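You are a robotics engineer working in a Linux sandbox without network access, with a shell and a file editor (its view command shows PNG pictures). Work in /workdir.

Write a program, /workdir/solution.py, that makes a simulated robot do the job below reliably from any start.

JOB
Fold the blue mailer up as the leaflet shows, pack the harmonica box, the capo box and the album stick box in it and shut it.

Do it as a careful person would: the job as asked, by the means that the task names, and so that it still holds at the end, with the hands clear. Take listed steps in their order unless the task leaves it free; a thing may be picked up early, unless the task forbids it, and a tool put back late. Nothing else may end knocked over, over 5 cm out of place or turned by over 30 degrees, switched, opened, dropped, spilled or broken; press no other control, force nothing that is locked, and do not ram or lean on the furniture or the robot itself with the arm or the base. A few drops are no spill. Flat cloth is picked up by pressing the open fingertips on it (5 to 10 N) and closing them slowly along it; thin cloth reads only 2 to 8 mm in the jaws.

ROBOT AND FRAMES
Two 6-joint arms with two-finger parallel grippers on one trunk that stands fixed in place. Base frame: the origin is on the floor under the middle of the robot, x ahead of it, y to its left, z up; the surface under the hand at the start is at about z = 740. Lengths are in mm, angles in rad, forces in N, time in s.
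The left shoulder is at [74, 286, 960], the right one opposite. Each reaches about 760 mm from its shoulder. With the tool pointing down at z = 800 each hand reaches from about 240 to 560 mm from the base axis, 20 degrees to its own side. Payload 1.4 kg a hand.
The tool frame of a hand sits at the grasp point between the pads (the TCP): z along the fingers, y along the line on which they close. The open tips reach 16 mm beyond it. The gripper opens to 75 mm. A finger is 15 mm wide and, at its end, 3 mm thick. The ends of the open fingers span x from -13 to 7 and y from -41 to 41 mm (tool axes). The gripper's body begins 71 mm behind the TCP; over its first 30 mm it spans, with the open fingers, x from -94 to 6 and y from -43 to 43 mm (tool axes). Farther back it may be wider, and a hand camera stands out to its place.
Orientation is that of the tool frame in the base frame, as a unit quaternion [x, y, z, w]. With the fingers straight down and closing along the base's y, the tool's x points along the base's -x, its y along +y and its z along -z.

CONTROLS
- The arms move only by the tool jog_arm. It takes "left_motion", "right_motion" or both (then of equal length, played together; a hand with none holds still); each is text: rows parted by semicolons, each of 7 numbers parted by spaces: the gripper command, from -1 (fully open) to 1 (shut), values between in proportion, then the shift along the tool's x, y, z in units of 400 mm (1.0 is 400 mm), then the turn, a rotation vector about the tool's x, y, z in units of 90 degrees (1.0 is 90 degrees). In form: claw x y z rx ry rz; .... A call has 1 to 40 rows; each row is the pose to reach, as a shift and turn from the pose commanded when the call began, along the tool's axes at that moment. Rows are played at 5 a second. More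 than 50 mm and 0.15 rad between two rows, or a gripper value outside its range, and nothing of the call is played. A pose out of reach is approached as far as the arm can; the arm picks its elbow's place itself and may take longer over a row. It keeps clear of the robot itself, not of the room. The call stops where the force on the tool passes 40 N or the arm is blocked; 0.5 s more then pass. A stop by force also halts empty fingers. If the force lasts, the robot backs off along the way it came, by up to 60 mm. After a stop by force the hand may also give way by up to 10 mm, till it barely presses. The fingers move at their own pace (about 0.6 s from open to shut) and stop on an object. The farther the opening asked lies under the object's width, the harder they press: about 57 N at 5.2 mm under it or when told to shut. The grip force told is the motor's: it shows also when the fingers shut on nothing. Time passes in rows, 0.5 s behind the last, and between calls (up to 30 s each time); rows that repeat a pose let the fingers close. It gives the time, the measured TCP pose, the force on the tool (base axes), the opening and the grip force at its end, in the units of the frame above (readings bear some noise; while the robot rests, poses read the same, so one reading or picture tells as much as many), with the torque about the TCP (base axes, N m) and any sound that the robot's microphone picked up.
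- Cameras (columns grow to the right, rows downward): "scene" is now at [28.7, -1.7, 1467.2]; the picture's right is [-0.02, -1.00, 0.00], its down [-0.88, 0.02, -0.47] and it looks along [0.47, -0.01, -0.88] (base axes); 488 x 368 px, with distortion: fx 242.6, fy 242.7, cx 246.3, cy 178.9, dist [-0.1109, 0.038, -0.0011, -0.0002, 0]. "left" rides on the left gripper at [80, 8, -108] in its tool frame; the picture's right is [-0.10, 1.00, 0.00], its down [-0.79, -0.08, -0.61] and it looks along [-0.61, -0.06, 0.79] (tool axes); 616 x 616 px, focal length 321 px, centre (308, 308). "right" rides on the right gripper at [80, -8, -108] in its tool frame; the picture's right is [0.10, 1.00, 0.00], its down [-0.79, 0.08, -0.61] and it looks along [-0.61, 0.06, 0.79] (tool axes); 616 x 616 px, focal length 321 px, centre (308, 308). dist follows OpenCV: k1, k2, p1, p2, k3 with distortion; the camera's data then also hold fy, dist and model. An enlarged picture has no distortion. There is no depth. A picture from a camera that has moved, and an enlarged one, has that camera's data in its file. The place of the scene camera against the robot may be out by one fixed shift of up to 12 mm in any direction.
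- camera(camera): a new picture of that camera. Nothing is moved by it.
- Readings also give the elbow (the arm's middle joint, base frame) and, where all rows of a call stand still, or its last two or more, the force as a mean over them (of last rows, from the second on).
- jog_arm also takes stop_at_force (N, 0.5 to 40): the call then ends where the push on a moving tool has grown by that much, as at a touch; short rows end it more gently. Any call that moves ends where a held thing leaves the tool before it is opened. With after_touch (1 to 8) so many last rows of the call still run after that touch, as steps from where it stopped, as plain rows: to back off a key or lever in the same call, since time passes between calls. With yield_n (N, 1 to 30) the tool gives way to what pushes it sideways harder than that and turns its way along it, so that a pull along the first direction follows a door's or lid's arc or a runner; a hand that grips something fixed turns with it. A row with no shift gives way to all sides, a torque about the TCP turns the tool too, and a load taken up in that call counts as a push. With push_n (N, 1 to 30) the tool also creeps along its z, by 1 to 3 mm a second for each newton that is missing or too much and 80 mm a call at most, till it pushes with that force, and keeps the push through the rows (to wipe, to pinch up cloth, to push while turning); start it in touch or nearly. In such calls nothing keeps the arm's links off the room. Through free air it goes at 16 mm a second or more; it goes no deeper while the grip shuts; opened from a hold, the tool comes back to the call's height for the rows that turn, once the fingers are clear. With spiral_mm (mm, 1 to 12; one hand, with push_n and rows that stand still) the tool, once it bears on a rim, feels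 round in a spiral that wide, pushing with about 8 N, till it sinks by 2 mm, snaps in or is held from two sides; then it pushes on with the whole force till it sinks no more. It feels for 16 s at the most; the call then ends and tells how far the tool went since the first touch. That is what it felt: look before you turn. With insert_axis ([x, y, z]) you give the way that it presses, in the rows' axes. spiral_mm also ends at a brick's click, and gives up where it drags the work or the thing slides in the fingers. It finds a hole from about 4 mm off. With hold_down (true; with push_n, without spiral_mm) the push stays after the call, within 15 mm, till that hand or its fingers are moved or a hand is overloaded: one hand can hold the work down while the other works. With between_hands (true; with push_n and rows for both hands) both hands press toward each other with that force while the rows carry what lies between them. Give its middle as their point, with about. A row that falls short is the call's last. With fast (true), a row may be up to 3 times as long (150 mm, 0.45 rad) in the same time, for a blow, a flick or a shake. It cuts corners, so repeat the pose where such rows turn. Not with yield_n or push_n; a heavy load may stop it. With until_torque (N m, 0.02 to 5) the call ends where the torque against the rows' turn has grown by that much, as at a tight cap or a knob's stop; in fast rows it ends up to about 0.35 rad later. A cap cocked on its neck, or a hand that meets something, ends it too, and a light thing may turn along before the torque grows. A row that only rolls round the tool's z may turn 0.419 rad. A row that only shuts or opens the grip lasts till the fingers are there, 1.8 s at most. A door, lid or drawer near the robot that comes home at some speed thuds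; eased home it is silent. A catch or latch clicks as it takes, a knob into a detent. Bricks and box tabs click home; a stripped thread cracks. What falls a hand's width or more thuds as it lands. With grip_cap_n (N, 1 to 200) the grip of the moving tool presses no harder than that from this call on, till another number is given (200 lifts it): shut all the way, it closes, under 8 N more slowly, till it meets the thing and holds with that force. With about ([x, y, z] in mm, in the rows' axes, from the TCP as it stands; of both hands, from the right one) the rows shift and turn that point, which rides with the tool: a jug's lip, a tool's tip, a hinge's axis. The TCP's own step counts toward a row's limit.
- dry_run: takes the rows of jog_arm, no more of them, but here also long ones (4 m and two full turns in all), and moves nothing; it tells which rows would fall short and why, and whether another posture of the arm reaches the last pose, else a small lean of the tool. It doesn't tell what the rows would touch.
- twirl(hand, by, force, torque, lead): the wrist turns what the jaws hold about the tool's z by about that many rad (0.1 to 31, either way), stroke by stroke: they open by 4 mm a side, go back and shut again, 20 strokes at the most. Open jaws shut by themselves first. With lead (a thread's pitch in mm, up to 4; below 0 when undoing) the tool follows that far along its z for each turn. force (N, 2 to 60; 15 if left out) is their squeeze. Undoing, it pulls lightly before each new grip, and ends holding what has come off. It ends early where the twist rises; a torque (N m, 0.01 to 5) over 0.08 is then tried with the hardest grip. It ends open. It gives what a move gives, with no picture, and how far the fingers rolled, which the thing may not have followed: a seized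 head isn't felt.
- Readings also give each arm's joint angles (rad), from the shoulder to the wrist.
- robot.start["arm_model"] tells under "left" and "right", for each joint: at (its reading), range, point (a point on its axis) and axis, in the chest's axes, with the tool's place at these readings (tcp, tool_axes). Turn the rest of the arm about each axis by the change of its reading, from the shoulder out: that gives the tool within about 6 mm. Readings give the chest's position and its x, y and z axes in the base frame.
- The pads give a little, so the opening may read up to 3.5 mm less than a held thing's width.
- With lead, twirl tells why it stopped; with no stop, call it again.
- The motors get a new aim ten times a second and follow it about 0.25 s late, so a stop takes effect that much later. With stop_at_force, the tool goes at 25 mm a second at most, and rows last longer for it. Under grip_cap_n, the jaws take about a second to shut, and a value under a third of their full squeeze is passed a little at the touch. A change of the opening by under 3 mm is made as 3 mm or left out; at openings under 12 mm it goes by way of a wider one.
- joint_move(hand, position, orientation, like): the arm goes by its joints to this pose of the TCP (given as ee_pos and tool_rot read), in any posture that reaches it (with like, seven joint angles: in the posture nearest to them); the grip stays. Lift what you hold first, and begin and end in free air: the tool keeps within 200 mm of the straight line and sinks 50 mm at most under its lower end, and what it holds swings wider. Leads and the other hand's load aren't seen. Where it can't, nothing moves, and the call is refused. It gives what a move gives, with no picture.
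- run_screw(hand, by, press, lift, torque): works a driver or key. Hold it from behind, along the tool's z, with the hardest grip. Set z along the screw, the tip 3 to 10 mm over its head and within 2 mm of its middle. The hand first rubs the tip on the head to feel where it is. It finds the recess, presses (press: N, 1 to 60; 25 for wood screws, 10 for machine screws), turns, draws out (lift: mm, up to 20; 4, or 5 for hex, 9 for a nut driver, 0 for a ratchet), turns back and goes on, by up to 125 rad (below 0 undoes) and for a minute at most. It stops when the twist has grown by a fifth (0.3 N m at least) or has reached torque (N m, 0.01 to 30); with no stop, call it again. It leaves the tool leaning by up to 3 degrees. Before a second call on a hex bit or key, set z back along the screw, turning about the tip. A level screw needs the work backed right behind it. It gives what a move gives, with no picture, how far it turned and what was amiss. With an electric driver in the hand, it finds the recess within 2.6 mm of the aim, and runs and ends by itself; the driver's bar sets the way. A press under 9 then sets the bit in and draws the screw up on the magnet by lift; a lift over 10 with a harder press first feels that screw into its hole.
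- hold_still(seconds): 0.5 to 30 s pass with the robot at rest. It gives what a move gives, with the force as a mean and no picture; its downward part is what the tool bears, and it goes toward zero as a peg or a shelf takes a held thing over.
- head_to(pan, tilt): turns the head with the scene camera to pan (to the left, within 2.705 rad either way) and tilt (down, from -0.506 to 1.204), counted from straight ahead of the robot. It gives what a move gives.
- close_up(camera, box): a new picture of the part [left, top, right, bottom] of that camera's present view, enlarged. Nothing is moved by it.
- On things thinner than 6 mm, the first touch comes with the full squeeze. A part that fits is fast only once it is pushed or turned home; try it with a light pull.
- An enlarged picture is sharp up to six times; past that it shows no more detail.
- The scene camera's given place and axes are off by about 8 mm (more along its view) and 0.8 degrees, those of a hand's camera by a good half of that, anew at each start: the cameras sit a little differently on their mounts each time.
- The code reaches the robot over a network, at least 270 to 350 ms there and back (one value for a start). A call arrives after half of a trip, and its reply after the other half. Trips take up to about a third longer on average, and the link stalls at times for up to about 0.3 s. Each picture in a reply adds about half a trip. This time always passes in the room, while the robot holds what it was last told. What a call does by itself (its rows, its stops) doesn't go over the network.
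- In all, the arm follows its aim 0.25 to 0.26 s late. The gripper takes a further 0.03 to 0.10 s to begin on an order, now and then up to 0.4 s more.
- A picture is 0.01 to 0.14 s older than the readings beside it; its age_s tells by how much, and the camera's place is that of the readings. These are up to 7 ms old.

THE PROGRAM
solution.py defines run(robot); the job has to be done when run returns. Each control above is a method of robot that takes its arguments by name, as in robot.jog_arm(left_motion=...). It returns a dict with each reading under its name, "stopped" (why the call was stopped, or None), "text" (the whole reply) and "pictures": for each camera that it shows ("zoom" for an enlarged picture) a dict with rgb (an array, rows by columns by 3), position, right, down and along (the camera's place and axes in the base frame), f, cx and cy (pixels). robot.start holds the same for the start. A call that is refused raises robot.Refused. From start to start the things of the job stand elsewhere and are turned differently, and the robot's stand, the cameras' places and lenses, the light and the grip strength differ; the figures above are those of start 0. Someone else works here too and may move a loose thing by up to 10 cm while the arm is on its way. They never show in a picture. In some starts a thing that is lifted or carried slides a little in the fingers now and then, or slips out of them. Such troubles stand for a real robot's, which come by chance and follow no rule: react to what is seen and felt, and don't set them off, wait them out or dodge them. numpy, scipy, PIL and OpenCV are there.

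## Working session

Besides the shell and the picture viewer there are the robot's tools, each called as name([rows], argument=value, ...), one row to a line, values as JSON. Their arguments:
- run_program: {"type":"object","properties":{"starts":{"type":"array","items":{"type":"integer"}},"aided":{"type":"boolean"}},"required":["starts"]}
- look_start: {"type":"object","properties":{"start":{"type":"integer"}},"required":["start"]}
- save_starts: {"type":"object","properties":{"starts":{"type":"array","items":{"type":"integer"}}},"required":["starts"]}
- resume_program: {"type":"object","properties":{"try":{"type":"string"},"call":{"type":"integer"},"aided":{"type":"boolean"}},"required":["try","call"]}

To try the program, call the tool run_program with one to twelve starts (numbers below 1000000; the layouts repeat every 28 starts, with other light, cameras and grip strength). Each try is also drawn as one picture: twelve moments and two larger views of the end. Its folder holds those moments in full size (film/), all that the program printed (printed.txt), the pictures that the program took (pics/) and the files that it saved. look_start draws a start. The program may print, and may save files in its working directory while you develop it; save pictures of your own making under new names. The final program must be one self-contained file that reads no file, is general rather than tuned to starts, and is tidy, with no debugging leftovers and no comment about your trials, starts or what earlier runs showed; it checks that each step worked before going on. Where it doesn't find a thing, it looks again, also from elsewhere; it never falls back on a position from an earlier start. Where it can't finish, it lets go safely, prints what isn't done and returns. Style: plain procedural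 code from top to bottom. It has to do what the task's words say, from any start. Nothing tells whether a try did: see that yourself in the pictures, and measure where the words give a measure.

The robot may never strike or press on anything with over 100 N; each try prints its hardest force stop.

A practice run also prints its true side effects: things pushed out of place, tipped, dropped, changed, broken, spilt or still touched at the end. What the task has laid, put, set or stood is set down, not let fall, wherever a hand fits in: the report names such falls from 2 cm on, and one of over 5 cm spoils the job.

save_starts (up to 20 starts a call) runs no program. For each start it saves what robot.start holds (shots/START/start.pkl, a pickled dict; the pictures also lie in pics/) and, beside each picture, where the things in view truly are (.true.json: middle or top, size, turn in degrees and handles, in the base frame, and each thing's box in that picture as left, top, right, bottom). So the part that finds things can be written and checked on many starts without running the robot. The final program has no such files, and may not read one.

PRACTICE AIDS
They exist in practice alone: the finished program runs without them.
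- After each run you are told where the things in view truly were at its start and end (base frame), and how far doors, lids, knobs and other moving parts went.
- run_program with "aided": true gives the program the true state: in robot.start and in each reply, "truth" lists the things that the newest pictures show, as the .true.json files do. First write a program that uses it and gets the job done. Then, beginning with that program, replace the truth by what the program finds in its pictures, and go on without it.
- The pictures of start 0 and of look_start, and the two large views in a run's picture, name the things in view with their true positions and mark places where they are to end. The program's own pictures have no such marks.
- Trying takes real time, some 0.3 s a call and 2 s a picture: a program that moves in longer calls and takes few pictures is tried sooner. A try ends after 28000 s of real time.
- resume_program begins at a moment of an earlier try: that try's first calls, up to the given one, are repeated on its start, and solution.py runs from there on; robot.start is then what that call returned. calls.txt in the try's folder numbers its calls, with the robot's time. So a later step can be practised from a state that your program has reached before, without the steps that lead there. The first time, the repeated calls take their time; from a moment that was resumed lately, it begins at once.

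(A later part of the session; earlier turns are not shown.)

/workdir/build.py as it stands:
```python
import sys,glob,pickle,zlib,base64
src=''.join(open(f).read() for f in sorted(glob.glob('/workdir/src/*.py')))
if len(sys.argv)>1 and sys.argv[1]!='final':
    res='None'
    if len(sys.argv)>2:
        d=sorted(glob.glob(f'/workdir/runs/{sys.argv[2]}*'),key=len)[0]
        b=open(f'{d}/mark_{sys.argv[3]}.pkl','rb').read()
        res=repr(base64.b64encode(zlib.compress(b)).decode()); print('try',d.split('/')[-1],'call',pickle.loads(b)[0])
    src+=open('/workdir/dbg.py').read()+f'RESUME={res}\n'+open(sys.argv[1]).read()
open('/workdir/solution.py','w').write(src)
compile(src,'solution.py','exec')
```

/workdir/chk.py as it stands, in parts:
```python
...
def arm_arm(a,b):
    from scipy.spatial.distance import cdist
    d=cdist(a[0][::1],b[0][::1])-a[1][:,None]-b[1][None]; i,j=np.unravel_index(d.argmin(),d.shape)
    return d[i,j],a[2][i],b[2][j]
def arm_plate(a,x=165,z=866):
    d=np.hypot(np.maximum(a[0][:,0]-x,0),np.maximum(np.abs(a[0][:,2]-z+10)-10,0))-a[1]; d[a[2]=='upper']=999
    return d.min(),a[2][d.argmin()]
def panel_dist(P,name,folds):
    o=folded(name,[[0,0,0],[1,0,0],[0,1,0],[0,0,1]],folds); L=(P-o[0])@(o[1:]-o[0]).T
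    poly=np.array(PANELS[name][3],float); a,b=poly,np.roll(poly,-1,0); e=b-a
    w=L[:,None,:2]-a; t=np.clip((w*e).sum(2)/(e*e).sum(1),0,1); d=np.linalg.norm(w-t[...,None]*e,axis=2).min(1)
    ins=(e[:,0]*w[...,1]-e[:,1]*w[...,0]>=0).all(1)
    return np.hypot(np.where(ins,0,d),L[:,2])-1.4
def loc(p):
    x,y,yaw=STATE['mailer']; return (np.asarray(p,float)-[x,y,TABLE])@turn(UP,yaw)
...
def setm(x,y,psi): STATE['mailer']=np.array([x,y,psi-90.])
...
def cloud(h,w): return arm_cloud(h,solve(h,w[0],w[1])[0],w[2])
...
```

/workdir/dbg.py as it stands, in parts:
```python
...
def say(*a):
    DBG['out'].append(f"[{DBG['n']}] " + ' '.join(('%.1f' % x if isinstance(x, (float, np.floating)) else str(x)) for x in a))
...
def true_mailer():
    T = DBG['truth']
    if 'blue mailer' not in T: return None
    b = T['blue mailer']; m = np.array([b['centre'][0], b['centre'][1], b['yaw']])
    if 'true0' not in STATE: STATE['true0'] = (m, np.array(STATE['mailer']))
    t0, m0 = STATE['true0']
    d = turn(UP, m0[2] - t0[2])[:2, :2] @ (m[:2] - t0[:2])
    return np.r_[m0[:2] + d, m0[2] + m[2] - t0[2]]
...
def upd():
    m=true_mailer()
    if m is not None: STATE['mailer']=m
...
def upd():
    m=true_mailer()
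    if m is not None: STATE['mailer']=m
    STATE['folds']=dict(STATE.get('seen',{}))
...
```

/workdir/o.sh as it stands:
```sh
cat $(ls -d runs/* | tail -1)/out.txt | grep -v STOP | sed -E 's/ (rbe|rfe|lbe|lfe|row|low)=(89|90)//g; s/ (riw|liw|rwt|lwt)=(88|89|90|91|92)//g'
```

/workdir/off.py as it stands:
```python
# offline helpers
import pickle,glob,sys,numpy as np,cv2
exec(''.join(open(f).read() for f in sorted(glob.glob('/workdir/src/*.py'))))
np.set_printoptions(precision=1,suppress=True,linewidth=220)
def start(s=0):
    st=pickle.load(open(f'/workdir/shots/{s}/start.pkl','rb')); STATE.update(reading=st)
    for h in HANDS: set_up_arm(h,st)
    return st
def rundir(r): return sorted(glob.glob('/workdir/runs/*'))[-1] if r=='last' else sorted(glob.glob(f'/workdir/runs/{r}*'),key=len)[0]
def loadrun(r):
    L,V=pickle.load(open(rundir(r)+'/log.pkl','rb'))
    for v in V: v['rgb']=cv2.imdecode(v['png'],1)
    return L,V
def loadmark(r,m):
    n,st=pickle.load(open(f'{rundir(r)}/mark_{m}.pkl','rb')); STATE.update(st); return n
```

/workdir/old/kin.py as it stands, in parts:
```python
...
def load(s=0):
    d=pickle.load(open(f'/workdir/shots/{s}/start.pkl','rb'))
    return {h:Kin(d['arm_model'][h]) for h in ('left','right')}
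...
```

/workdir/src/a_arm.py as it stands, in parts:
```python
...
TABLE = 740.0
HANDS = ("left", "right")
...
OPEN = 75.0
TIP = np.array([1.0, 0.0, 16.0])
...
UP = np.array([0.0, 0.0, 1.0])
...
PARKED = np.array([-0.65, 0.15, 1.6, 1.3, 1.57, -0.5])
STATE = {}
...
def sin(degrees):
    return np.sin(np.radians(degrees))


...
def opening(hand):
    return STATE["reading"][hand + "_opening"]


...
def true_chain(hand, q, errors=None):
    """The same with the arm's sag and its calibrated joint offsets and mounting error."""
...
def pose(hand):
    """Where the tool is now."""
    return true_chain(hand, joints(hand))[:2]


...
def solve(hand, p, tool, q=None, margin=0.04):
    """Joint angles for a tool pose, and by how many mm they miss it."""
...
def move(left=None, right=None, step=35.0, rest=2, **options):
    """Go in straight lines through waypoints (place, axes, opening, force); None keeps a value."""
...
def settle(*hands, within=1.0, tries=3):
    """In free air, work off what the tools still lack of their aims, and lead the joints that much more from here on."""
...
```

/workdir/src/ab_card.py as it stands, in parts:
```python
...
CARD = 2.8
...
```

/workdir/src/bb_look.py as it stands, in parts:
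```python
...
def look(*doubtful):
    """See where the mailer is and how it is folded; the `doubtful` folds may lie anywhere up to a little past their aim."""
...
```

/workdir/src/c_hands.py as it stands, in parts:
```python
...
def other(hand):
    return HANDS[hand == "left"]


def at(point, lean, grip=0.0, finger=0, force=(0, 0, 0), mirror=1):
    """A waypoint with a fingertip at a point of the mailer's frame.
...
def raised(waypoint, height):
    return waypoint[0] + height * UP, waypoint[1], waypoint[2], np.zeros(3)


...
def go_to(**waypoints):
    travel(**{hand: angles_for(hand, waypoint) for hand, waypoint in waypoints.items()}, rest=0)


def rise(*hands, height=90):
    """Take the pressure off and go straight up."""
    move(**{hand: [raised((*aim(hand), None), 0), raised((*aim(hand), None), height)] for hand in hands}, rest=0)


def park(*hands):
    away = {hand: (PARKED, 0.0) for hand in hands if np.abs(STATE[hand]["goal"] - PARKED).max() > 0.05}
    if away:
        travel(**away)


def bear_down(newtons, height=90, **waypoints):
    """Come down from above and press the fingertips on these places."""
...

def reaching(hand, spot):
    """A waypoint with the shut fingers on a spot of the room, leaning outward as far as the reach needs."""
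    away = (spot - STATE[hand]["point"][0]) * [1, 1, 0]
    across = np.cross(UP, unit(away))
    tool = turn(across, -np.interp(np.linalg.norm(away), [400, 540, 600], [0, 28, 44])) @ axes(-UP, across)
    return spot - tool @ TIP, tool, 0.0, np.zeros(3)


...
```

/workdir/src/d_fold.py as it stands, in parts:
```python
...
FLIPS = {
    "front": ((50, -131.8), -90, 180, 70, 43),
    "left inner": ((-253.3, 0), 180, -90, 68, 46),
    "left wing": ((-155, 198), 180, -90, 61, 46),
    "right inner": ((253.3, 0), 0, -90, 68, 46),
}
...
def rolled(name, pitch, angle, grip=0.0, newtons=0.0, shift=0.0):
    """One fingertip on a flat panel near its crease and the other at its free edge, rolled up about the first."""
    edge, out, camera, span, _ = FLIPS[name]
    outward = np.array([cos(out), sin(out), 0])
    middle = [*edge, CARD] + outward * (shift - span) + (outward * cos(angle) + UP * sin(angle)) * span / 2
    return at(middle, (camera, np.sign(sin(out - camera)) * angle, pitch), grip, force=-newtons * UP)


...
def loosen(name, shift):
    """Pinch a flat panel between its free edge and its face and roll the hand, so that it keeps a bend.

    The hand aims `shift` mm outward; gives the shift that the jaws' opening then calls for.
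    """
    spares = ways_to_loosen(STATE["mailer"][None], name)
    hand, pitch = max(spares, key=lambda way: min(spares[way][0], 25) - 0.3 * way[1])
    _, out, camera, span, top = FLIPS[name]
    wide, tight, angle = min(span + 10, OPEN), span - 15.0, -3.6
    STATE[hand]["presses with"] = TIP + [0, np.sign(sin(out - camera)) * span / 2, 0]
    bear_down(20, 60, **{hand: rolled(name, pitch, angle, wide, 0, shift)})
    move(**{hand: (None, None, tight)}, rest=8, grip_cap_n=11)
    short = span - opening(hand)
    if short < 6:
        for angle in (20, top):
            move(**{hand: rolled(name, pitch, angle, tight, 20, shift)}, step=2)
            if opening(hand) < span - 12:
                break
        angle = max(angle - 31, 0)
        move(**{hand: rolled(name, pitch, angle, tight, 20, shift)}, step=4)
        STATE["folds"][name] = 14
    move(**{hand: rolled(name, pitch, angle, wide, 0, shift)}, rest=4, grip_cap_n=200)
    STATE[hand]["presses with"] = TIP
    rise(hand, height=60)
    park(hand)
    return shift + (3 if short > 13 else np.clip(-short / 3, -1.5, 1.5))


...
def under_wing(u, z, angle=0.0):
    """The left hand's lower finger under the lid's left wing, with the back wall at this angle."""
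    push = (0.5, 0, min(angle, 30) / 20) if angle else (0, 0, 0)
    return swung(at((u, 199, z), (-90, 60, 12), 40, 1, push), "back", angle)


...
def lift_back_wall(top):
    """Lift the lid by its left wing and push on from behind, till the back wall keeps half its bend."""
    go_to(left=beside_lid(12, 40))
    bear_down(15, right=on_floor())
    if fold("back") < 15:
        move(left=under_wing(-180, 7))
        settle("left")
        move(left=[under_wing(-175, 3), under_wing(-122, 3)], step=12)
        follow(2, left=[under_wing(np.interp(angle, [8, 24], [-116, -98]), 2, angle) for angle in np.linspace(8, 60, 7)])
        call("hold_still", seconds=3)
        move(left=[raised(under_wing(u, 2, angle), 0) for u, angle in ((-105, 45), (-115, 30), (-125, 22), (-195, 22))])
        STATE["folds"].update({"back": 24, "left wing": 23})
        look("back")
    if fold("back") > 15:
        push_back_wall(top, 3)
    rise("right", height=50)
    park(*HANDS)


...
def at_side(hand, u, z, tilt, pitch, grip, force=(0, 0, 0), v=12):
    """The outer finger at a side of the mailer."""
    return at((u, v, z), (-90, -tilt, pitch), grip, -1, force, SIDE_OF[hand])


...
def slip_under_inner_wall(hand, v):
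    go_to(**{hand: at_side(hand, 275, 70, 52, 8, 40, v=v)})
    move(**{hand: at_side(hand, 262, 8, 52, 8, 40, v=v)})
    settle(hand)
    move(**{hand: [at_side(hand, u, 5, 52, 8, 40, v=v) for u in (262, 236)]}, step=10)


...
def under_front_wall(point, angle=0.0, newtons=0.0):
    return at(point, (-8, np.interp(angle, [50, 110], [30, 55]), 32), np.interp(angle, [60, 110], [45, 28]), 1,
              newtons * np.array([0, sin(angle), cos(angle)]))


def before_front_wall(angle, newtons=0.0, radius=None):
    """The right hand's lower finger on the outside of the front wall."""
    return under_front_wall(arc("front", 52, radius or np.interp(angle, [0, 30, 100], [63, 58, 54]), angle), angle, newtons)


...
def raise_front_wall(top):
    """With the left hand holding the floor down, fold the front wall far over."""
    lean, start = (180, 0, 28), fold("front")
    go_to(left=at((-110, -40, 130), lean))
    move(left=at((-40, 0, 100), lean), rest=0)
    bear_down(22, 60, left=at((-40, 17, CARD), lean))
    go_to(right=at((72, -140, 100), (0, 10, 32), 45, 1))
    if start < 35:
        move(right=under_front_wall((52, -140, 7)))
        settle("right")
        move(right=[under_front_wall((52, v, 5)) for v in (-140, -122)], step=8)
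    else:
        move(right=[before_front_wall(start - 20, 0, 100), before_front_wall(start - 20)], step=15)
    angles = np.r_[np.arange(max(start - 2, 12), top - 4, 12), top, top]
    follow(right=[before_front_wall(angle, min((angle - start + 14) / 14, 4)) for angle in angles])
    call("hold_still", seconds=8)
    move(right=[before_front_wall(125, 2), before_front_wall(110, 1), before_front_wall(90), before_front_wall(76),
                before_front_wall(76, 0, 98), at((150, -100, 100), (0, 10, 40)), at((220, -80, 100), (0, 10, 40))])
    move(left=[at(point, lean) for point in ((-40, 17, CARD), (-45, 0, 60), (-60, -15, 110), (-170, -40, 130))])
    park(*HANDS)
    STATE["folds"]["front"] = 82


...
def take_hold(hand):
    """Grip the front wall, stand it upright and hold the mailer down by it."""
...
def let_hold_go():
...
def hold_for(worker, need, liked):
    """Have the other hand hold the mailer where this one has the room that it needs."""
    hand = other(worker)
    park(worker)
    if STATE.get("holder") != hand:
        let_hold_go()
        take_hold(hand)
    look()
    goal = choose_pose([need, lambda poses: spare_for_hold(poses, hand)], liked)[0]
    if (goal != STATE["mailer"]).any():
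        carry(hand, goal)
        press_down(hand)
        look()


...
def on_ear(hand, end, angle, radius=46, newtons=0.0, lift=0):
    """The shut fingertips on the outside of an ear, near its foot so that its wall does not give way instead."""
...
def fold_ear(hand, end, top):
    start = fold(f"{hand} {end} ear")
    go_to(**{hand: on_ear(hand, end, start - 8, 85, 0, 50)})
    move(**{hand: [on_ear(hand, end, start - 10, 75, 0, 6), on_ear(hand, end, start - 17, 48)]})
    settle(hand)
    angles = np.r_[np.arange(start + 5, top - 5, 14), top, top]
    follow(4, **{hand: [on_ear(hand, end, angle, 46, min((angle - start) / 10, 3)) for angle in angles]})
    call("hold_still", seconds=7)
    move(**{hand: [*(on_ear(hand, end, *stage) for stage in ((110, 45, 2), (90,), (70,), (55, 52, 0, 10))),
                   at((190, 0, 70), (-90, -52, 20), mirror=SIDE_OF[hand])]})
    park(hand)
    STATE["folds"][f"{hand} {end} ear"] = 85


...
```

```bash
cd /workdir && cat > tmp/zc.py <<'E'
import sys; sys.path.insert(0,'/workdir')
from chk import *
start(0); loadmark('053','cal')
for h in HANDS: print(h,(STATE[h]['errors']*np.r_[[1000]*6,1,1,1,[1000]*3,1,1,1,[1000]*3]).round(1))
for run in ('053','054','055'):
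    L,V=loadrun(run); prev={h:0 for h in HANDS}
    for n,name,A,tr,m,F in L:
        for h in HANDS:
            if h not in A: continue
            f=F[h][2]
            if f>7 and prev[h]<7:
                q,sent,goal,op=A[h]; p,R=true_chain(h,q)[:2]
                c=np.array([p+R@[x,s*(op/2+t),16] for x in (-5,7) for s in (1,-1) for t in (0,2.5)])
                i=c[:,2].argmin(); STATE['mailer']=m
                print(run,n,h,'F',F[h].round(),'low',c[i].round(1)-[0,0,740],'uv',loc(c[i])[:2].round(),'z',R[:,2].round(2)*100,'op',round(op))
            prev[h]=f
E
python3 tmp/zc.py
```

```text
left [  2.4  -0.5  -5.1   6.2  17.2   3.7  -6.1  -2.2   1.   -2.1 -11.   -1.3  -8.7   1.9   8.4 -12.7  10.3  -0.7]
right [  1.4   0.2 -24.6 -51.9 -19.1  32.5 -21.5  -8.1   3.6  -1.6  -3.6   0.8  -5.7  -0.2   9.4   1.1  20.5   1.4]Traceback (most recent call last):
  File "/workdir/tmp/zc.py", line 7, in <module>
    for n,name,A,tr,m,F in L:
        ^^^^^^^^^^^^^^^
ValueError: not enough values to unpack (expected 6, got 5)
```

```bash
cd /workdir && sed -i "s/('053','054','055')/('054','055')/" tmp/zc.py && python3 tmp/zc.py; python3 - <<'E'
import sys; sys.path.insert(0,'/workdir')
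from chk import *
start(0)
for d in sorted(glob.glob('/workdir/runs/052*')):
    try:
        n,st=pickle.load(open(d+'/mark_cal.pkl','rb'))
        print(d[-9:],*[(st[h]['errors'][12:]*np.r_[1,1,1,[1000]*3]).round(1) for h in HANDS])
    except Exception as e: print(d,e)
E
```

```text
left [  2.4  -0.5  -5.1   6.2  17.2   3.7  -6.1  -2.2   1.   -2.1 -11.   -1.3  -8.7   1.9   8.4 -12.7  10.3  -0.7]
right [  1.4   0.2 -24.6 -51.9 -19.1  32.5 -21.5  -8.1   3.6  -1.6  -3.6   0.8  -5.7  -0.2   9.4   1.1  20.5   1.4]
054 58 left F [ 0. -0. 12.] low [397.9 294.5   3. ] uv [-162.   40.] z [  -1.   -0. -100.] op 0
054 58 right F [ 0.  0. 14.] low [392.5 -39.3   3.9] uv [162. -43.] z [  8.   6. -99.] op 0
054 71 left F [ 0. -0. 11.] low [398.7 290.    2.4] uv [-158.   39.] z [  -0.    0. -100.] op 0
054 71 right F [ 0. -0. 14.] low [391.6 -38.4   3.8] uv [161. -43.] z [   8.    6. -100.] op 0
054 81 left F [-0.  2. 27.] low [270.7  57.5  -0.2] uv [  41. -140.] z [ 10. -33. -94.] op 75
054 96 left F [ 0.  1. 22.] low [347.3 383.6  -0.5] uv [-262.    5.] z [   1.   -3. -100.] op 75
054 114 left F [-2. -2. 21.] low [549.  329.4  -3.6] uv [-165.  192.] z [ 49.   7. -87.] op 71
054 125 left F [-3. -2. 21.] low [550.8 321.2  -4.9] uv [-160.  190.] z [ 49.   7. -87.] op 70
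054 138 left F [-2. -2. 20.] low [554.6 311.9  -2. ] uv [-155.  190.] z [ 49.   7. -87.] op 70
054 151 left F [-2. -3. 21.] low [555.2 315.6  -2.3] uv [-159.  190.] z [ 49.   8. -87.] op 71
054 165 left F [-3.  0. 19.] low [553.7 317.5  -4.3] uv [-161.  189.] z [ 49.   6. -87.] op 70
054 181 left F [-2.  2. 24.] low [ 434.4 -130.8   -6.7] uv [258. -11.] z [ 47.  12. -88.] op 75
054 197 right F [-2. -4. 14.] low [411.   81.4   1.4] uv [40.  4.] z [ 41.  63. -66.] op 0
055 57 left F [ 1.  0. 13.] low [397.9 288.7   2.8] uv [-156.   39.] z [  -0.    0. -100.] op 0
055 57 right F [ 0.  1. 13.] low [393.  -38.    4.3] uv [161. -42.] z [  8.   6. -99.] op 0
055 70 left F [ 4.  4. 26.] low [268.6  55.8  -1.7] uv [  42. -142.] z [ 10. -33. -94.] op 74
055 80 left F [ 2.  2. 26.] low [269.3  55.5  -2. ] uv [  42. -141.] z [ 10. -33. -94.] op 75
055 95 left F [ 3.  3. 25.] low [273.1  55.6  -1.3] uv [  43. -138.] z [ 11. -33. -94.] op 74
055 106 left F [ 3.  3. 27.] low [273.8  56.4  -1. ] uv [  41. -140.] z [  9. -33. -94.] op 74
055 117 left F [ 3.  3. 27.] low [272.   54.3  -1.9] uv [  42. -141.] z [ 10. -34. -94.] op 75
055 131 left F [ 2. -4. 23.] low [334.1 381.5  -0.1] uv [-263.   -7.] z [   1.   -3. -100.] op 74
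055 145 left F [-2. -2. 19.] low [547.2 332.2  -4. ] uv [-165.  190.] z [ 49.   8. -87.] op 70
055 158 left F [-3. -2. 20.] low [548.  331.7  -4.3] uv [-164.  190.] z [ 49.   8. -87.] op 71
055 169 left F [-1. -2. 19.] low [551.9 328.6  -3.5] uv [-161.  191.] z [ 50.   8. -86.] op 70
055 180 left F [-4. -3. 19.] low [552.3 326.7  -4. ] uv [-161.  190.] z [ 49.   7. -87.] op 71
055 193 right F [-4.  2. 22.] low [ 450.7 -128.1    0.2] uv [261.  -7.] z [ 48.  14. -87.] op 74
055 203 right F [-5.  2. 24.] low [ 450.5 -125.8    0.9] uv [261.  -8.] z [ 48.  14. -87.] op 74
055 219 right F [-3. -5. 15.] low [406.5  94.6   0.5] uv [34. -3.] z [ 41.  63. -66.] op 0
055 274 right F [-0. -4. 23.] low [399.4  -4.6   0.8] uv [152. -46.] z [ -9.  68. -73.] op 0
055 287 left F [2. 2. 8.] low [404.7 196.7  50.9] uv [-45.  -8.] z [-22. -72. -66.] op 0
055 300 left F [-1.  1. 26.] low [426.4 204.3  -0.5] uv [-49.  16.] z [  7. -45. -89.] op 0
055 302 right F [-3. -5. 13.] low [278.2  58.4   3.5] uv [  71. -154.] z [ 33.  50. -80.] op 45
055 304 right F [-14. -14.  24.] low [278.3  60.6   3.2] uv [  69. -153.] z [ 32.  48. -81.] op 45
055 316 right F [-8. -6.  7.] low [410.6  91.2  35.1] uv [ 60. -18.] z [ 69.  53. -50.] op 28
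055 336 right F [-1. -1. 10.] low [384.4  84.8  38.2] uv [ 60. -52.] z [-10.  45. -89.] op 2
055 343 right F [-1. -5. 11.] low [367.1  34.1  39.1] uv [ 61. -63.] z [ -2.  46. -89.] op 2
52_start1 [-4.9  2.9  3.9  9.   0.2 -0.9] [-4.3 -1.2  0.1  4.9  6.3  0.8]
2_start10 [ 1.3 -2.5 -0.  -2.2 -5.8 -0.8] [-4.9 -0.4  2.8  1.3  4.   1.1]
2_start12 [ 4.6  1.5 -3.4 -5.4 -8.2  0.3] [-7.  -5.1 -1.7  5.6  5.8 -1.4]
2_start13 [-1.  -1.8  1.3 -4.4  6.7  1.3] [ 1.6 -0.6  0.7  1.3 -1.  -0.3]
2_start14 [ 0.9 -0.7  3.5 -0.1 -1.2  1.3] [ 0.6 -3.7  0.2  3.1 -4.5  1.7]
2_start19 [-8.1  0.7  5.6  1.5 -1.1  2.2] [ 0.2  2.1 -4.7  4.8 -6.2  1.7]
2_start23 [-1.3  2.9 -6.3 -1.7  4.1 -1.5] [ -1.8  -1.1   1.8 -12.4   8.2  -1.5]
2_start25 [ 0.7 -4.7  0.2 -2.6 -4.6  2.8] [ 2.7 -1.6  3.7 -4.  -2.  -1.1]
2_start26 [ 3.5 -3.3  1.7 -0.7 -6.5  0.9] [-0.7 -3.7 -1.4 -1.8 -7.  -0.6]
52_start3 [ -6.5   1.5   6.5   0.5 -11.3  -1.2] [-3.9 -0.9  2.1 -5.4  2.6  1.1]
52_start5 [-3.2 -1.9  0.5  2.2  3.6  2. ] [ 4.8 -2.7  0.6 -1.3  1.3 -1.4]
/workdir/runs/052_start7 [Errno 2] No such file or directory: '/workdir/runs/052_start7/mark_cal.pkl'
```

```bash
cd /workdir
python3 - <<'E'
import re
p='/workdir/src/d_fold.py'; s=open(p).read()
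s=s.replace('''    hand = other(worker)
    park(worker)
    if STATE.get("holder") != hand:
        let_hold_go()
        take_hold(hand)
    look()
''','''    hand = other(worker)
    if STATE.get("holder") != hand:
        let_hold_go()
        take_hold(hand)
        look()
''')
open(p,'w').write(s)
p='/workdir/src/c_hands.py'; s=open(p).read()
s=s.replace('''for hand in hands if np.abs(STATE[hand]["goal"] - PARKED).max() > 0.05}''','''for hand in hands
            if hand != STATE.get("holder") and np.abs(STATE[hand]["goal"] - PARKED).max() > 0.05}''')
s=s.replace('''def reaching(hand, spot):''','''def tip_height(p, tool, grip):
    """How far the lowest corner of the fingertips is above the table."""
    return min((p + tool @ [x, s * (grip / 2 + 2), TIP[2]])[2] for x in (-5, 7) for s in (-1, 1)) - TABLE


def feel_table(hand, waypoint, height=0.0):
    """Touch the table, or a surface this high above it, under a waypoint and correct the arm's height by it."""
    down = height - tip_height(*waypoint[:3])
    move(**{hand: raised(waypoint, down + 14)}, step=25)
    settle(hand, within=2.5)
    move(**{hand: [raised(waypoint, down), (None, None, None, -6 * UP)]}, step=5, rest=3)
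    STATE[hand]["errors"][8] -= np.clip(tip_height(*pose(hand), opening(hand)) - height + 0.5, -9, 9)
    move(**{hand: raised(waypoint, down + 7)}, rest=0)


def reaching(hand, spot):''')
open(p,'w').write(s)
E
cat > e1.py <<'E'
def trial(name,hand,pitch,cap,N,angle,shift,first=False):
    _, out, camera, span, top = FLIPS[name]
    wide, tight = min(span + 10, OPEN), span - 15.0
    STATE[hand]["presses with"] = TIP + [0, np.sign(sin(out - camera)) * span / 2, 0]
    upd(); w=rolled(name, pitch, angle, wide, 0, shift)
    if first:
        go_to(**{hand:raised(w,60)}); move(**{hand:raised(w,20)}); settle(hand,within=4)
    else: move(**{hand:raised(w,18)},rest=0)
    move(**{hand:raised(w,8)}); settle(hand,within=1.5,tries=2)
    move(**{hand: [raised(w, 0), (*w[:3], -N * UP)]})
    move(**{hand: (None, None, tight)}, rest=8, grip_cap_n=cap)
    o1=opening(hand); ff=STATE['reading'][hand+'_finger_force']; o2=a=-1
    if span-o1<9:
        move(**{hand: rolled(name, pitch, 18, tight, N, shift)}, step=2)
        o2=opening(hand); a=STATE['seen'].get(name,0)
        move(**{hand: rolled(name, pitch, 0, tight, N, shift)}, step=4,rest=0)
    move(**{hand: rolled(name, pitch, 0, wide, 0, shift)}, rest=3, grip_cap_n=200)
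    STATE[hand]["presses with"] = TIP
    say(name,hand,'pitch',pitch,'cap',cap,'N',N,'tilt',angle,'shift',shift,'-> short',span-o1,span-o2,'ff',ff,'ang',a)
def experiment():
    STATE['mailer']=true_mailer()
    V=[(7,20,-3.6,0),(5,20,-3.6,0),(7,20,-2.0,0),(11,20,-2.0,0),(7,26,-2.8,0),(7,20,-3.6,-2),(7,20,-2.8,2),(9,26,-2.8,0)]
    for name,hand,pitch in (('left wing','left',30),('right inner','right',30),('front','left',20)):
        for k,(cap,N,angle,shift) in enumerate(V):
            trial(name,hand,pitch,cap,N,angle,shift,k==0)
        rise(hand,height=60); park(hand)
E
python3 build.py e1.py 053 cal
```

```text
try 053_start0 call 48
```

resume_program(try="053_start0", call=48, aided=true)

```text
start 0: the program ran to its end; ended at 653 s after 212 calls; force stops 0; side effects: none; picture: runs/056_start0/film.png
truly, at the start (base frame, mm): blue mailer middle [405.0, 129.0, 741.0], turned -77.0 degrees; harmonica box middle [435.0, -346.0, 756.0], turned 162.0 degrees; blue mailer inside top [409.0, 130.0, 743.0], turned -77.0 degrees; capo box middle [457.0, -277.0, 756.0], turned 162.0 degrees; album stick box middle [479.0, -209.0, 756.0], turned 162.0 degrees; blue mailer front wall middle [312.0, 107.0, 741.0], turned to 0.0 degrees (shut 90.0, open 0.0); blue mailer right front ear middle [342.0, -15.0, 741.0], turned to -0.0 degrees (shut 90.0, open 0.0); order board middle [457.0, -277.0, 744.0], turned 162.0 degrees; blue mailer right inner wall middle [455.0, -84.0, 741.0], turned to 0.0 degrees (shut 90.0, open 0.0); blue mailer right wall top middle [446.0, -46.0, 741.0], turned to 0.0 degrees (shut 90.0, open 0.0); blue mailer left front ear middle [284.0, 231.0, 741.0], turned to -0.0 degrees (shut 90.0, open 0.0);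 blue mailer right outer wall middle [437.0, -7.0, 741.0], turned to -0.0 degrees (shut 90.0, open 0.0); blue mailer left outer wall middle [373.0, 265.0, 741.0], turned to -0.0 degrees (shut 90.0, open 0.0); blue mailer back wall middle [498.0, 151.0, 741.0], turned to -0.0 degrees (shut 90.0, open 0.0); blue mailer right back ear middle [525.0, 28.0, 741.0], turned to 0.0 degrees (shut 90.0, open 0.0); blue mailer left wall top middle [364.0, 304.0, 741.0], turned to 0.0 degrees (shut 90.0, open 0.0)
truly, at the end (base frame, mm): blue mailer middle [406.0, 128.0, 742.0], turned -75.0 degrees; harmonica box middle [435.0, -346.0, 756.0], turned 162.0 degrees; blue mailer inside top [409.0, 129.0, 743.0], turned -75.0 degrees; capo box middle [457.0, -277.0, 756.0], turned 162.0 degrees; album stick box middle [479.0, -209.0, 756.0], turned 162.0 degrees; blue mailer left inner wall middle [350.0, 339.0, 742.0], turned to -0.0 degrees (shut 90.0, open 0.0); blue mailer left wall top middle [360.0, 301.0, 742.0], turned to -0.0 degrees (shut 90.0, open 0.0); blue mailer left outer wall middle [370.0, 263.0, 742.0], turned to 0.2 degrees (shut 90.0, open 0.0); blue mailer left front ear middle [283.0, 226.0, 746.0], turned to 0.1 degrees (shut 90.0, open 0.0); purple mini plug middle [542.0, 607.0, 754.0], turned 90.0 degrees; blue mailer left back ear middle [464.0, 274.0, 742.0], turned to 0.1 degrees (shut 90.0, open 0.0); red mini plug middle [542.0, 639.0, 754.0], turned 90.0 degrees; order board middle [457.0, -277.0, 744.0], turned 162.0 degrees; green mini plug middle [542.0, 671.0, 754.0], turned 90.0 degrees; blue mailer left lid wing middle [558.0, 291.0, 747.0], turned to 12.0 degrees (shut 90.0, open 0.0)
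truly, parts that move: blue mailer front wall turns from 90 (shut) to 0 (open) degrees: 0 at the start, 0 to 26.9 on the way, 7.8 at the end; blue mailer right front ear turns from 90 (shut) to 0 (open) degrees: -0 at the start, -0 to -0 on the way, 0 at the end; blue mailer right inner wall turns from 90 (shut) to 0 (open) degrees: 0 at the start, 0 to 29.3 on the way, 11.7 at the end; blue mailer right wall top turns from 90 (shut) to 0 (open) degrees: 0 at the start, -2.3 to 0.9 on the way, -0.1 at the end; blue mailer left front ear turns from 90 (shut) to 0 (open) degrees: -0 at the start, -0 to 0.1 on the way, 0.1 at the end; blue mailer right outer wall turns from 90 (shut) to 0 (open) degrees: -0 at the start, -0 to 0.6 on the way, 0.2 at the end; blue mailer left outer wall turns from 90 (shut) to 0 (open) degrees: -0 at the start, -0 to 0.5 on the way, 0.2 at the end; blue mailer back wall turns from 90 (shut) to 0 (open) degrees: -0 at the start, -0.8 to -0 on the way, -0.3 at the end
```

```bash
cd /workdir && ./o.sh | cut -c1-200
```

```text
bash: ./o.sh: Permission denied
```

```bash
cd /workdir && cut -c1-200 runs/056_start0/out.txt
```

```text
[59] left wing left pitch 30 cap 7 N 20 tilt -3.6 shift 0 -> short -0.2 0.1 ff 5.8 ang 20.2
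[66] left wing left pitch 30 cap 5 N 20 tilt -3.6 shift 0 -> short -1.9 2.4 ff 3.0 ang 24.1
[75] left wing left pitch 30 cap 7 N 20 tilt -2.0 shift 0 -> short -7.4 -3.7 ff 4.3 ang 26.3
[84] left wing left pitch 30 cap 11 N 20 tilt -2.0 shift 0 -> short -1.9 0.4 ff 8.3 ang 28.2
[92] left wing left pitch 30 cap 7 N 26 tilt -2.8 shift 0 -> short -1.1 1.8 ff 6.3 ang 28.5
[101] left wing left pitch 30 cap 7 N 20 tilt -3.6 shift -2 -> short -0.2 0.1 ff 8.5 ang 29.5
[109] left wing left pitch 30 cap 7 N 20 tilt -2.8 shift 2 -> short -4.2 -0.2 ff 4.9 ang 31.2
[116] left wing left pitch 30 cap 9 N 26 tilt -2.8 shift 0 -> short -3.4 -0.5 ff 6.1 ang 34.1
[130] right inner right pitch 30 cap 7 N 20 tilt -3.6 shift 0 -> short -4.8 1.3 ff 5.6 ang 19.0
[138] right inner right pitch 30 cap 5 N 20 tilt -3.6 shift 0 -> short -1.6 2.5 ff 3.4 ang 23.3
[146] right inner right pitch 30 cap 7 N 20 tilt -2.0 shift 0 -> short -0.7 -0.4 ff 6.3 ang 24.7
[155] right inner right pitch 30 cap 11 N 20 tilt -2.0 shift 0 -> short -1.3 -0.1 ff 7.3 ang 26.6
[162] right inner right pitch 30 cap 7 N 26 tilt -2.8 shift 0 -> short 1.9 1.9 ff 9.1 ang 28.5
[169] right inner right pitch 30 cap 7 N 20 tilt -3.6 shift -2 -> short -0.4 0.1 ff 7.7 ang 28.4
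[178] right inner right pitch 30 cap 7 N 20 tilt -2.8 shift 2 -> short 1.9 1.9 ff 10.0 ang 29.1
[187] right inner right pitch 30 cap 9 N 26 tilt -2.8 shift 0 -> short -5.1 -2.2 ff 7.4 ang 29.3
[199] front left pitch 20 cap 7 N 20 tilt -3.6 shift 0 -> short 0.7 16.1 ff 6.6 ang 0.4
[208] front left pitch 20 cap 5 N 20 tilt -3.6 shift 0 -> short 4.5 13.7 ff 3.2 ang 0.1
[217] front left pitch 20 cap 7 N 20 tilt -2.0 shift 0 -> short -3.4 -2.8 ff 8.4 ang 21.1
[226] front left pitch 20 cap 11 N 20 tilt -2.0 shift 0 -> short 0.4 0.7 ff 9.1 ang 23.6
[233] front left pitch 20 cap 7 N 26 tilt -2.8 shift 0 -> short 0.7 0.7 ff 11.3 ang 25.1
[240] front left pitch 20 cap 7 N 20 tilt -3.6 shift -2 -> short 14.3 71 ff 0.6 ang -1
[249] front left pitch 20 cap 7 N 20 tilt -2.8 shift 2 -> short 2.7 3.0 ff 6.0 ang 26.6
[258] front left pitch 20 cap 9 N 26 tilt -2.8 shift 0 -> short -1.0 -0.5 ff 8.4 ang 26.9
```

```bash
cd /workdir && python3 tl.py 056 192 226 l 053 cal | cut -c1-160;  python3 tl.py 056 54 60 l 053 cal | cut -c1-160; python3 tl.py 056 125 131 r 053 cal | cut -c1-160
```

```text
192 off [0 0 0] | l (50 -58 23.3) (50 -133 18.5) op75 lack(0 -1 -0) F(0 -0 -1) 
193 off [0 0 0] | l (50 -57 12.3) (51 -132 7.2) op75 lack(-0 -2 -1) F(-0 0 1) 
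194 off [0 0 0] | l (50 -58 11.7) (50 -133 6.9) op75 lack(0 -1 -1) F(0 0 1) 
195 off [0 1 0] | l (46 -65 1.9) (47 -140 0.3) op74 lack(3 5 -1) F(-2 4 26) 
196 off [0 0 0] | l (46 -69 0.5) (47 -139 -0.6) op69 lack(4 7 1) F(-2 1 27) 
197 off [ 0  0 -1] | l (50 -64 4.2) (51 -116 20.4) op54 lack(1 -4 1) F(-1 -0 21) 
198 off [ 0  0 -1] | l (47 -68 2.6) (47 -122 3.3) op54 lack(5 -1 -0) F(-1 4 19) 
199 off [ 0 -2 -1] | l (48 -49 7.8) (51 -123 6.4) op75 lack(2 -8 -4) F(-2 1 4) 
200 off [ 1 -1  0] | l (52 -57 20.5) (52 -132 16.2) op75 lack(-3 -1 0) F(2 1 0) front=2
201 off [ 0 -1  0] | l (50 -56 11.6) (51 -131 6.7) op75 lack(-0 -2 -1) F(-0 0 2) 
202 off [ 0 -1  0] | l (51 -57 11.6) (52 -132 6.8) op75 lack(-1 -1 -1) F(0 1 4) 
203 off [ 0 -1  0] | l (51 -57 11.5) (51 -132 6.7) op75 lack(-1 -1 -1) F(-1 0 4) 
204 off [ 0 -1  0] | l (45 -64 0.6) (45 -139 -1.6) op74 lack(5 6 1) F(-3 5 29) 
205 off [ 0 -2  0] | l (45 -71 -0.3) (45 -137 -1.7) op66 lack(5 10 2) F(-2 2 28) 
206 off [ 0 -2  0] | l (48 -66 3.9) (48 -120 21.7) op56 lack(2 0 1) F(-1 0 21) 
207 off [ 0 -2  0] | l (45 -71 2.7) (45 -124 3.6) op53 lack(4 3 -0) F(-1 3 20) 
208 off [ 0 -2  0] | l (49 -62 6.0) (48 -137 6.4) op75 lack(1 5 -3) F(-1 -2 5) 
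209 off [0 0 0] | l (52 -62 20.9) (51 -137 18.3) op75 lack(-2 3 -0) F(2 1 -0) 
210 off [0 0 0] | l (49 -63 8.2) (49 -138 5.6) op75 lack(1 3 3) F(0 0 1) 
211 off [0 0 0] | l (51 -61 10.8) (50 -136 8.3) op75 lack(-0 2 0) F(0 -0 -1) 
212 off [0 0 0] | l (50 -59 10.9) (50 -134 8.5) op75 lack(0 0 -0) F(1 0 -1) 
213 off [0 0 0] | l (47 -62 1.8) (47 -137 0.6) op75 lack(3 3 0) F(-1 0 26) 
214 off [0 0 0] | l (47 -63 1.7) (47 -136 0.6) op73 lack(3 3 0) F(-2 -0 26) 
215 off [0 0 0] | l (49 -58 4.2) (50 -128 26.1) op73 lack(1 -2 -2) F(-1 -2 23) front=21
216 off [0 0 0] | l (48 -62 3.0) (48 -136 3.8) op73 lack(2 2 -1) F(-0 -0 19) front=3
217 off [0 0 0] | l (50 -59 6.3) (51 -134 5.7) op75 lack(-1 -0 -3) F(-1 -0 1) 
218 off [0 0 0] | l (53 -58 23.4) (53 -133 20.7) op75 lack(-3 -1 -3) F(2 1 0) 
219 off [0 0 0] | l (49 -59 9.1) (49 -134 6.6) op75 lack(1 -0 2) F(-0 -0 1) 
220 off [0 0 0] | l (49 -60 9.1) (49 -135 6.6) op75 lack(1 1 2) F(-2 -1 0) 
221 off [0 0 0] | l (50 -59 11.1) (50 -134 8.5) op75 lack(-0 -0 -0) F(-1 -1 0) 
222 off [0 0 0] | l (45 -65 2.0) (45 -139 0.8) op75 lack(5 5 0) F(-1 2 25) 
223 off [ 0 -1  0] | l (45 -66 2.0) (45 -136 0.8) op70 lack(5 5 0) F(-2 0 26) 
224 off [ 0 -1  0] | l (47 -62 4.1) (47 -128 25.6) op69 lack(3 1 -1) F(-1 -2 22) front=24
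225 off [ 0 -1  0] | l (46 -65 3.5) (46 -135 4.5) op69 lack(4 4 -1) F(1 1 17) front=6
226 off [ 0 -1  0] | l (48 -61 6.8) (49 -136 6.8) op75 lack(2 3 -4) F(-1 -1 3) 
54 off [0 0 0] | l (-160 198 7.1) (-88 198 11.7) op71 lack(-0 0 -0) F(-0 0 1) 
55 off [0 0 0] | l (-162 194 -0.7) (-92 195 1.5) op71 lack(3 4 0) F(2 -3 19) 
56 off [-2  0  1] | l (-155 196 -1.0) (-94 196 1.2) op61 lack(5 4 1) F(0 -4 20) 
57 off [-2  0  1] | l (-150 196 20.2) (-92 196 1.5) op61 lack(3 4 1) F(-1 -3 20) lw=20
58 off [-2  0  1] | l (-154 196 2.6) (-95 195 1.4) op59 lack(6 4 1) F(-0 -0 14) lw=3
59 off [0 2 1] | l (-162 197 6.4) (-91 197 5.6) op71 lack(5 1 -3) F(-1 -1 3) 
60 off [1 0 0] | l (-162 199 15.0) (-91 199 18.3) op71 lack(1 -0 2) F(2 2 -1) 
125 off [0 0 0] | r (183 -3 9.1) (258 -3 4.9) op75 lack(-1 3 2) F(-1 -2 6) 
126 off [0 0 0] | r (186 -5 5.7) (261 -5 3.4) op75 lack(-4 5 -4) F(-0 -6 25) 
127 off [1 0 0] | r (187 -4 5.5) (260 -5 3.3) op73 lack(-5 5 -4) F(1 -6 26) 
128 off [1 0 0] | r (186 -5 6.3) (250 -5 26.6) op67 lack(-1 5 -3) F(1 -4 23) ri=19
129 off [1 0 0] | r (188 -4 5.4) (255 -4 6.7) op67 lack(-3 4 -3) F(1 -2 17) ri=3
130 off [-2  2  0] | r (184 4 9.9) (259 4 9.3) op75 lack(-1 -5 -7) F(0 0 -0) rt=-2
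131 off [0 0 0] | r (182 -1 19.6) (257 -1 15.7) op75 lack(-1 1 1) F(-0 2 -0) 
```

```bash
cd /workdir && python3 - <<'E'
p='/workdir/src/d_fold.py'; s=open(p).read()
a=s.index('    wide, tight, angle = min(span + 10, OPEN)'); b=s.index('    short = span - opening(hand)')
s=s[:a]+'''    wide, tight, inward = min(span + 10, OPEN), span - 15.0, np.sign(sin(out - camera))
    STATE[hand]["presses with"] = TIP + [0, inward * span / 2, 0]
    bear_down(20, 60, **{hand: rolled(name, pitch, -3.2, wide, 0, shift)})
    angle = np.clip(-inward * np.degrees(pose(hand)[1][2, 1]) * -1 - 0.4, -3.2, -1.2)
    move(**{hand: rolled(name, pitch, angle, wide, 20, shift)}, rest=0)
    move(**{hand: (None, None, tight)}, rest=6, grip_cap_n=8)
'''+s[b:]
s=s.replace("return shift + (3 if short > 13 else np.clip(-short / 3, -1.5, 1.5))","return np.clip(shift + (2.5 if short > 9 else -0.7), -1, 4)")
s=s.replace('''        move(left=under_wing(-180, 7))
        settle("left")
        move(left=[under_wing(-175, 3), under_wing(-122, 3)], step=12)''','''        feel_table("left", under_wing(-178, 7))
        move(left=[under_wing(-172, 5), under_wing(-122, 5)], step=12)''')
s=s.replace('''    move(**{hand: at_side(hand, 262, 8, 52, 8, 40, v=v)})
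    settle(hand)
    move(**{hand: [at_side(hand, u, 5, 52, 8, 40, v=v) for u in (262, 236)]}, step=10)''','''    feel_table(hand, at_side(hand, 264, 8, 52, 8, 40, v=v))
    move(**{hand: [at_side(hand, u, 6, 52, 8, 40, v=v) for u in (258, 236)]}, step=10)''')
s=s.replace('''        move(right=under_front_wall((52, -140, 7)))
        settle("right")
        move(right=[under_front_wall((52, v, 5)) for v in (-140, -122)], step=8)''','''        feel_table("right", under_front_wall((52, -140, 7)))
        move(right=[under_front_wall((52, v, 8)) for v in (-136, -122)], step=8)''')
s=s.replace('''    move(**{hand: [on_ear(hand, end, start - 10, 75, 0, 6), on_ear(hand, end, start - 17, 48)]})
    settle(hand)
''','''    move(**{hand: on_ear(hand, end, start - 10, 75, 0, 14)}, rest=0)
    if start < 30:
        feel_table(hand, on_ear(hand, end, start - 17, 48))
    else:
        move(**{hand: on_ear(hand, end, start - 17, 48)})
''')
open(p,'w').write(s)
E
cat > tmp/r2.py <<'E'
import sys; sys.path.insert(0,'/workdir')
from chk import *
start(0); loadmark('053','cal')
# sign of measured tilt
for name in FLIPS:
    _,out,camera,span,top=FLIPS[name]; inward=np.sign(sin(out-camera))
    for pitch in (0,30):
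        w=rolled(name,pitch,-3.2,70); print(name,pitch,inward,np.degrees(w[1][2,1]).round(2))
base={'left inner':21,'right inner':17,'left wing':28,'back':86}
for pose_ in ((420,155,10),(400,200,0),(430,110,20),(380,250,15),(430,170,-10)):
    setm(*pose_); print(pose_)
    for pt,lean in (((-40,17),(180,0,28)),((-35,21),(180,7,20)),((-35,21),(180,-7,20)),((-60,22),(180,-8,24)),((-30,24),(180,-10,12)),((-30,24),(195,-10,15)),((-30,24),(165,-10,15))):
        w=at((*pt,CARD),lean); c=cloud('left',w)
        fr=min(panel_dist(loc(c[0]),n,{'front':a}).__sub__(c[1]).min() for a in range(60,146,6) for n in ('front','left front ear'))
        bk=max([a for a in range(60,92,2) if min((panel_dist(loc(c[0]),n,{**base,'back':a})-c[1]).min() for n in ('back','lid','flap','left wing','left back ear'))>0],default=0)
        aa=min(arm_arm(c,cloud('right',before_front_wall(a)))[0] for a in (14,60,100,142))
        print('  ',pt,lean,'front %.0f back<=%d arm %.0f plate %.0f miss %.0f'%(fr,bk,aa,arm_plate(c)[0],solve('left',*w[:2])[1]))
E
python3 tmp/r2.py
```

```text
front 0 1.0 3.2
front 30 1.0 3.2
left inner 0 -1.0 -3.2
left inner 30 -1.0 -3.2
left wing 0 -1.0 -3.2
left wing 30 -1.0 -3.2
right inner 0 1.0 3.2
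right inner 30 1.0 3.2
(420, 155, 10)
   (-40, 17) (180, 0, 28) front 1 back<=72 arm 25 plate 206 miss 0
   (-35, 21) (180, 7, 20) front 11 back<=64 arm 26 plate 225 miss 0
   (-35, 21) (180, -7, 20) front -1 back<=78 arm 4 plate 201 miss 0
   (-60, 22) (180, -8, 24) front -1 back<=78 arm 32 plate 196 miss 0
   (-30, 24) (180, -10, 12) front -1 back<=80 arm 1 plate 202 miss 0
   (-30, 24) (195, -10, 15) front -1 back<=80 arm 3 plate 187 miss 0
   (-30, 24) (165, -10, 15) front -1 back<=76 arm 5 plate 196 miss 0
(400, 200, 0)
   (-40, 17) (180, 0, 28) front 1 back<=68 arm 25 plate 202 miss 0
   (-35, 21) (180, 7, 20) front 11 back<=62 arm 26 plate 217 miss 0
   (-35, 21) (180, -7, 20) front -1 back<=76 arm 4 plate 190 miss 0
   (-60, 22) (180, -8, 24) front -1 back<=76 arm 32 plate 188 miss 0
   (-30, 24) (180, -10, 12) front -1 back<=78 arm 1 plate 187 miss 0
   (-30, 24) (195, -10, 15) front -1 back<=80 arm 3 plate 185 miss 0
   (-30, 24) (165, -10, 15) front -1 back<=76 arm 5 plate 172 miss 0
(430, 110, 20)
   (-40, 17) (180, 0, 28) front 1 back<=74 arm 25 plate 201 miss 0
   (-35, 21) (180, 7, 20) front 11 back<=66 arm 26 plate 223 miss 0
   (-35, 21) (180, -7, 20) front -1 back<=82 arm 4 plate 200 miss 0
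   (-60, 22) (180, -8, 24) front -1 back<=82 arm 32 plate 189 miss 0
   (-30, 24) (180, -10, 12) front -1 back<=84 arm 1 plate 202 miss 0
   (-30, 24) (195, -10, 15) front -1 back<=80 arm 3 plate 171 miss 0
   (-30, 24) (165, -10, 15) front -1 back<=76 arm 5 plate 207 miss 0
(380, 250, 15)
   (-40, 17) (180, 0, 28) front 1 back<=70 arm 25 plate 158 miss 0
   (-35, 21) (180, 7, 20) front 11 back<=62 arm 26 plate 179 miss 0
   (-35, 21) (180, -7, 20) front -1 back<=76 arm 4 plate 155 miss 0
   (-60, 22) (180, -8, 24) front -1 back<=76 arm 32 plate 147 miss 0
   (-30, 24) (180, -10, 12) front -1 back<=80 arm 1 plate 157 miss 0
   (-30, 24) (195, -10, 15) front -1 back<=80 arm 3 plate 134 miss 0
   (-30, 24) (165, -10, 15) front -1 back<=76 arm 5 plate 158 miss 0
(430, 170, -10)
   (-40, 17) (180, 0, 28) front 1 back<=68 arm 25 plate 231 miss 0
   (-35, 21) (180, 7, 20) front 11 back<=62 arm 26 plate 239 miss 0
   (-35, 21) (180, -7, 20) front -1 back<=76 arm 4 plate 217 miss 0
   (-60, 22) (180, -8, 24) front -1 back<=74 arm 32 plate 221 miss 0
   (-30, 24) (180, -10, 12) front -1 back<=78 arm 1 plate 210 miss 0
   (-30, 24) (195, -10, 15) front -1 back<=78 arm 3 plate 224 miss 0
   (-30, 24) (165, -10, 15) front -1 back<=76 arm 5 plate 200 miss 0
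```

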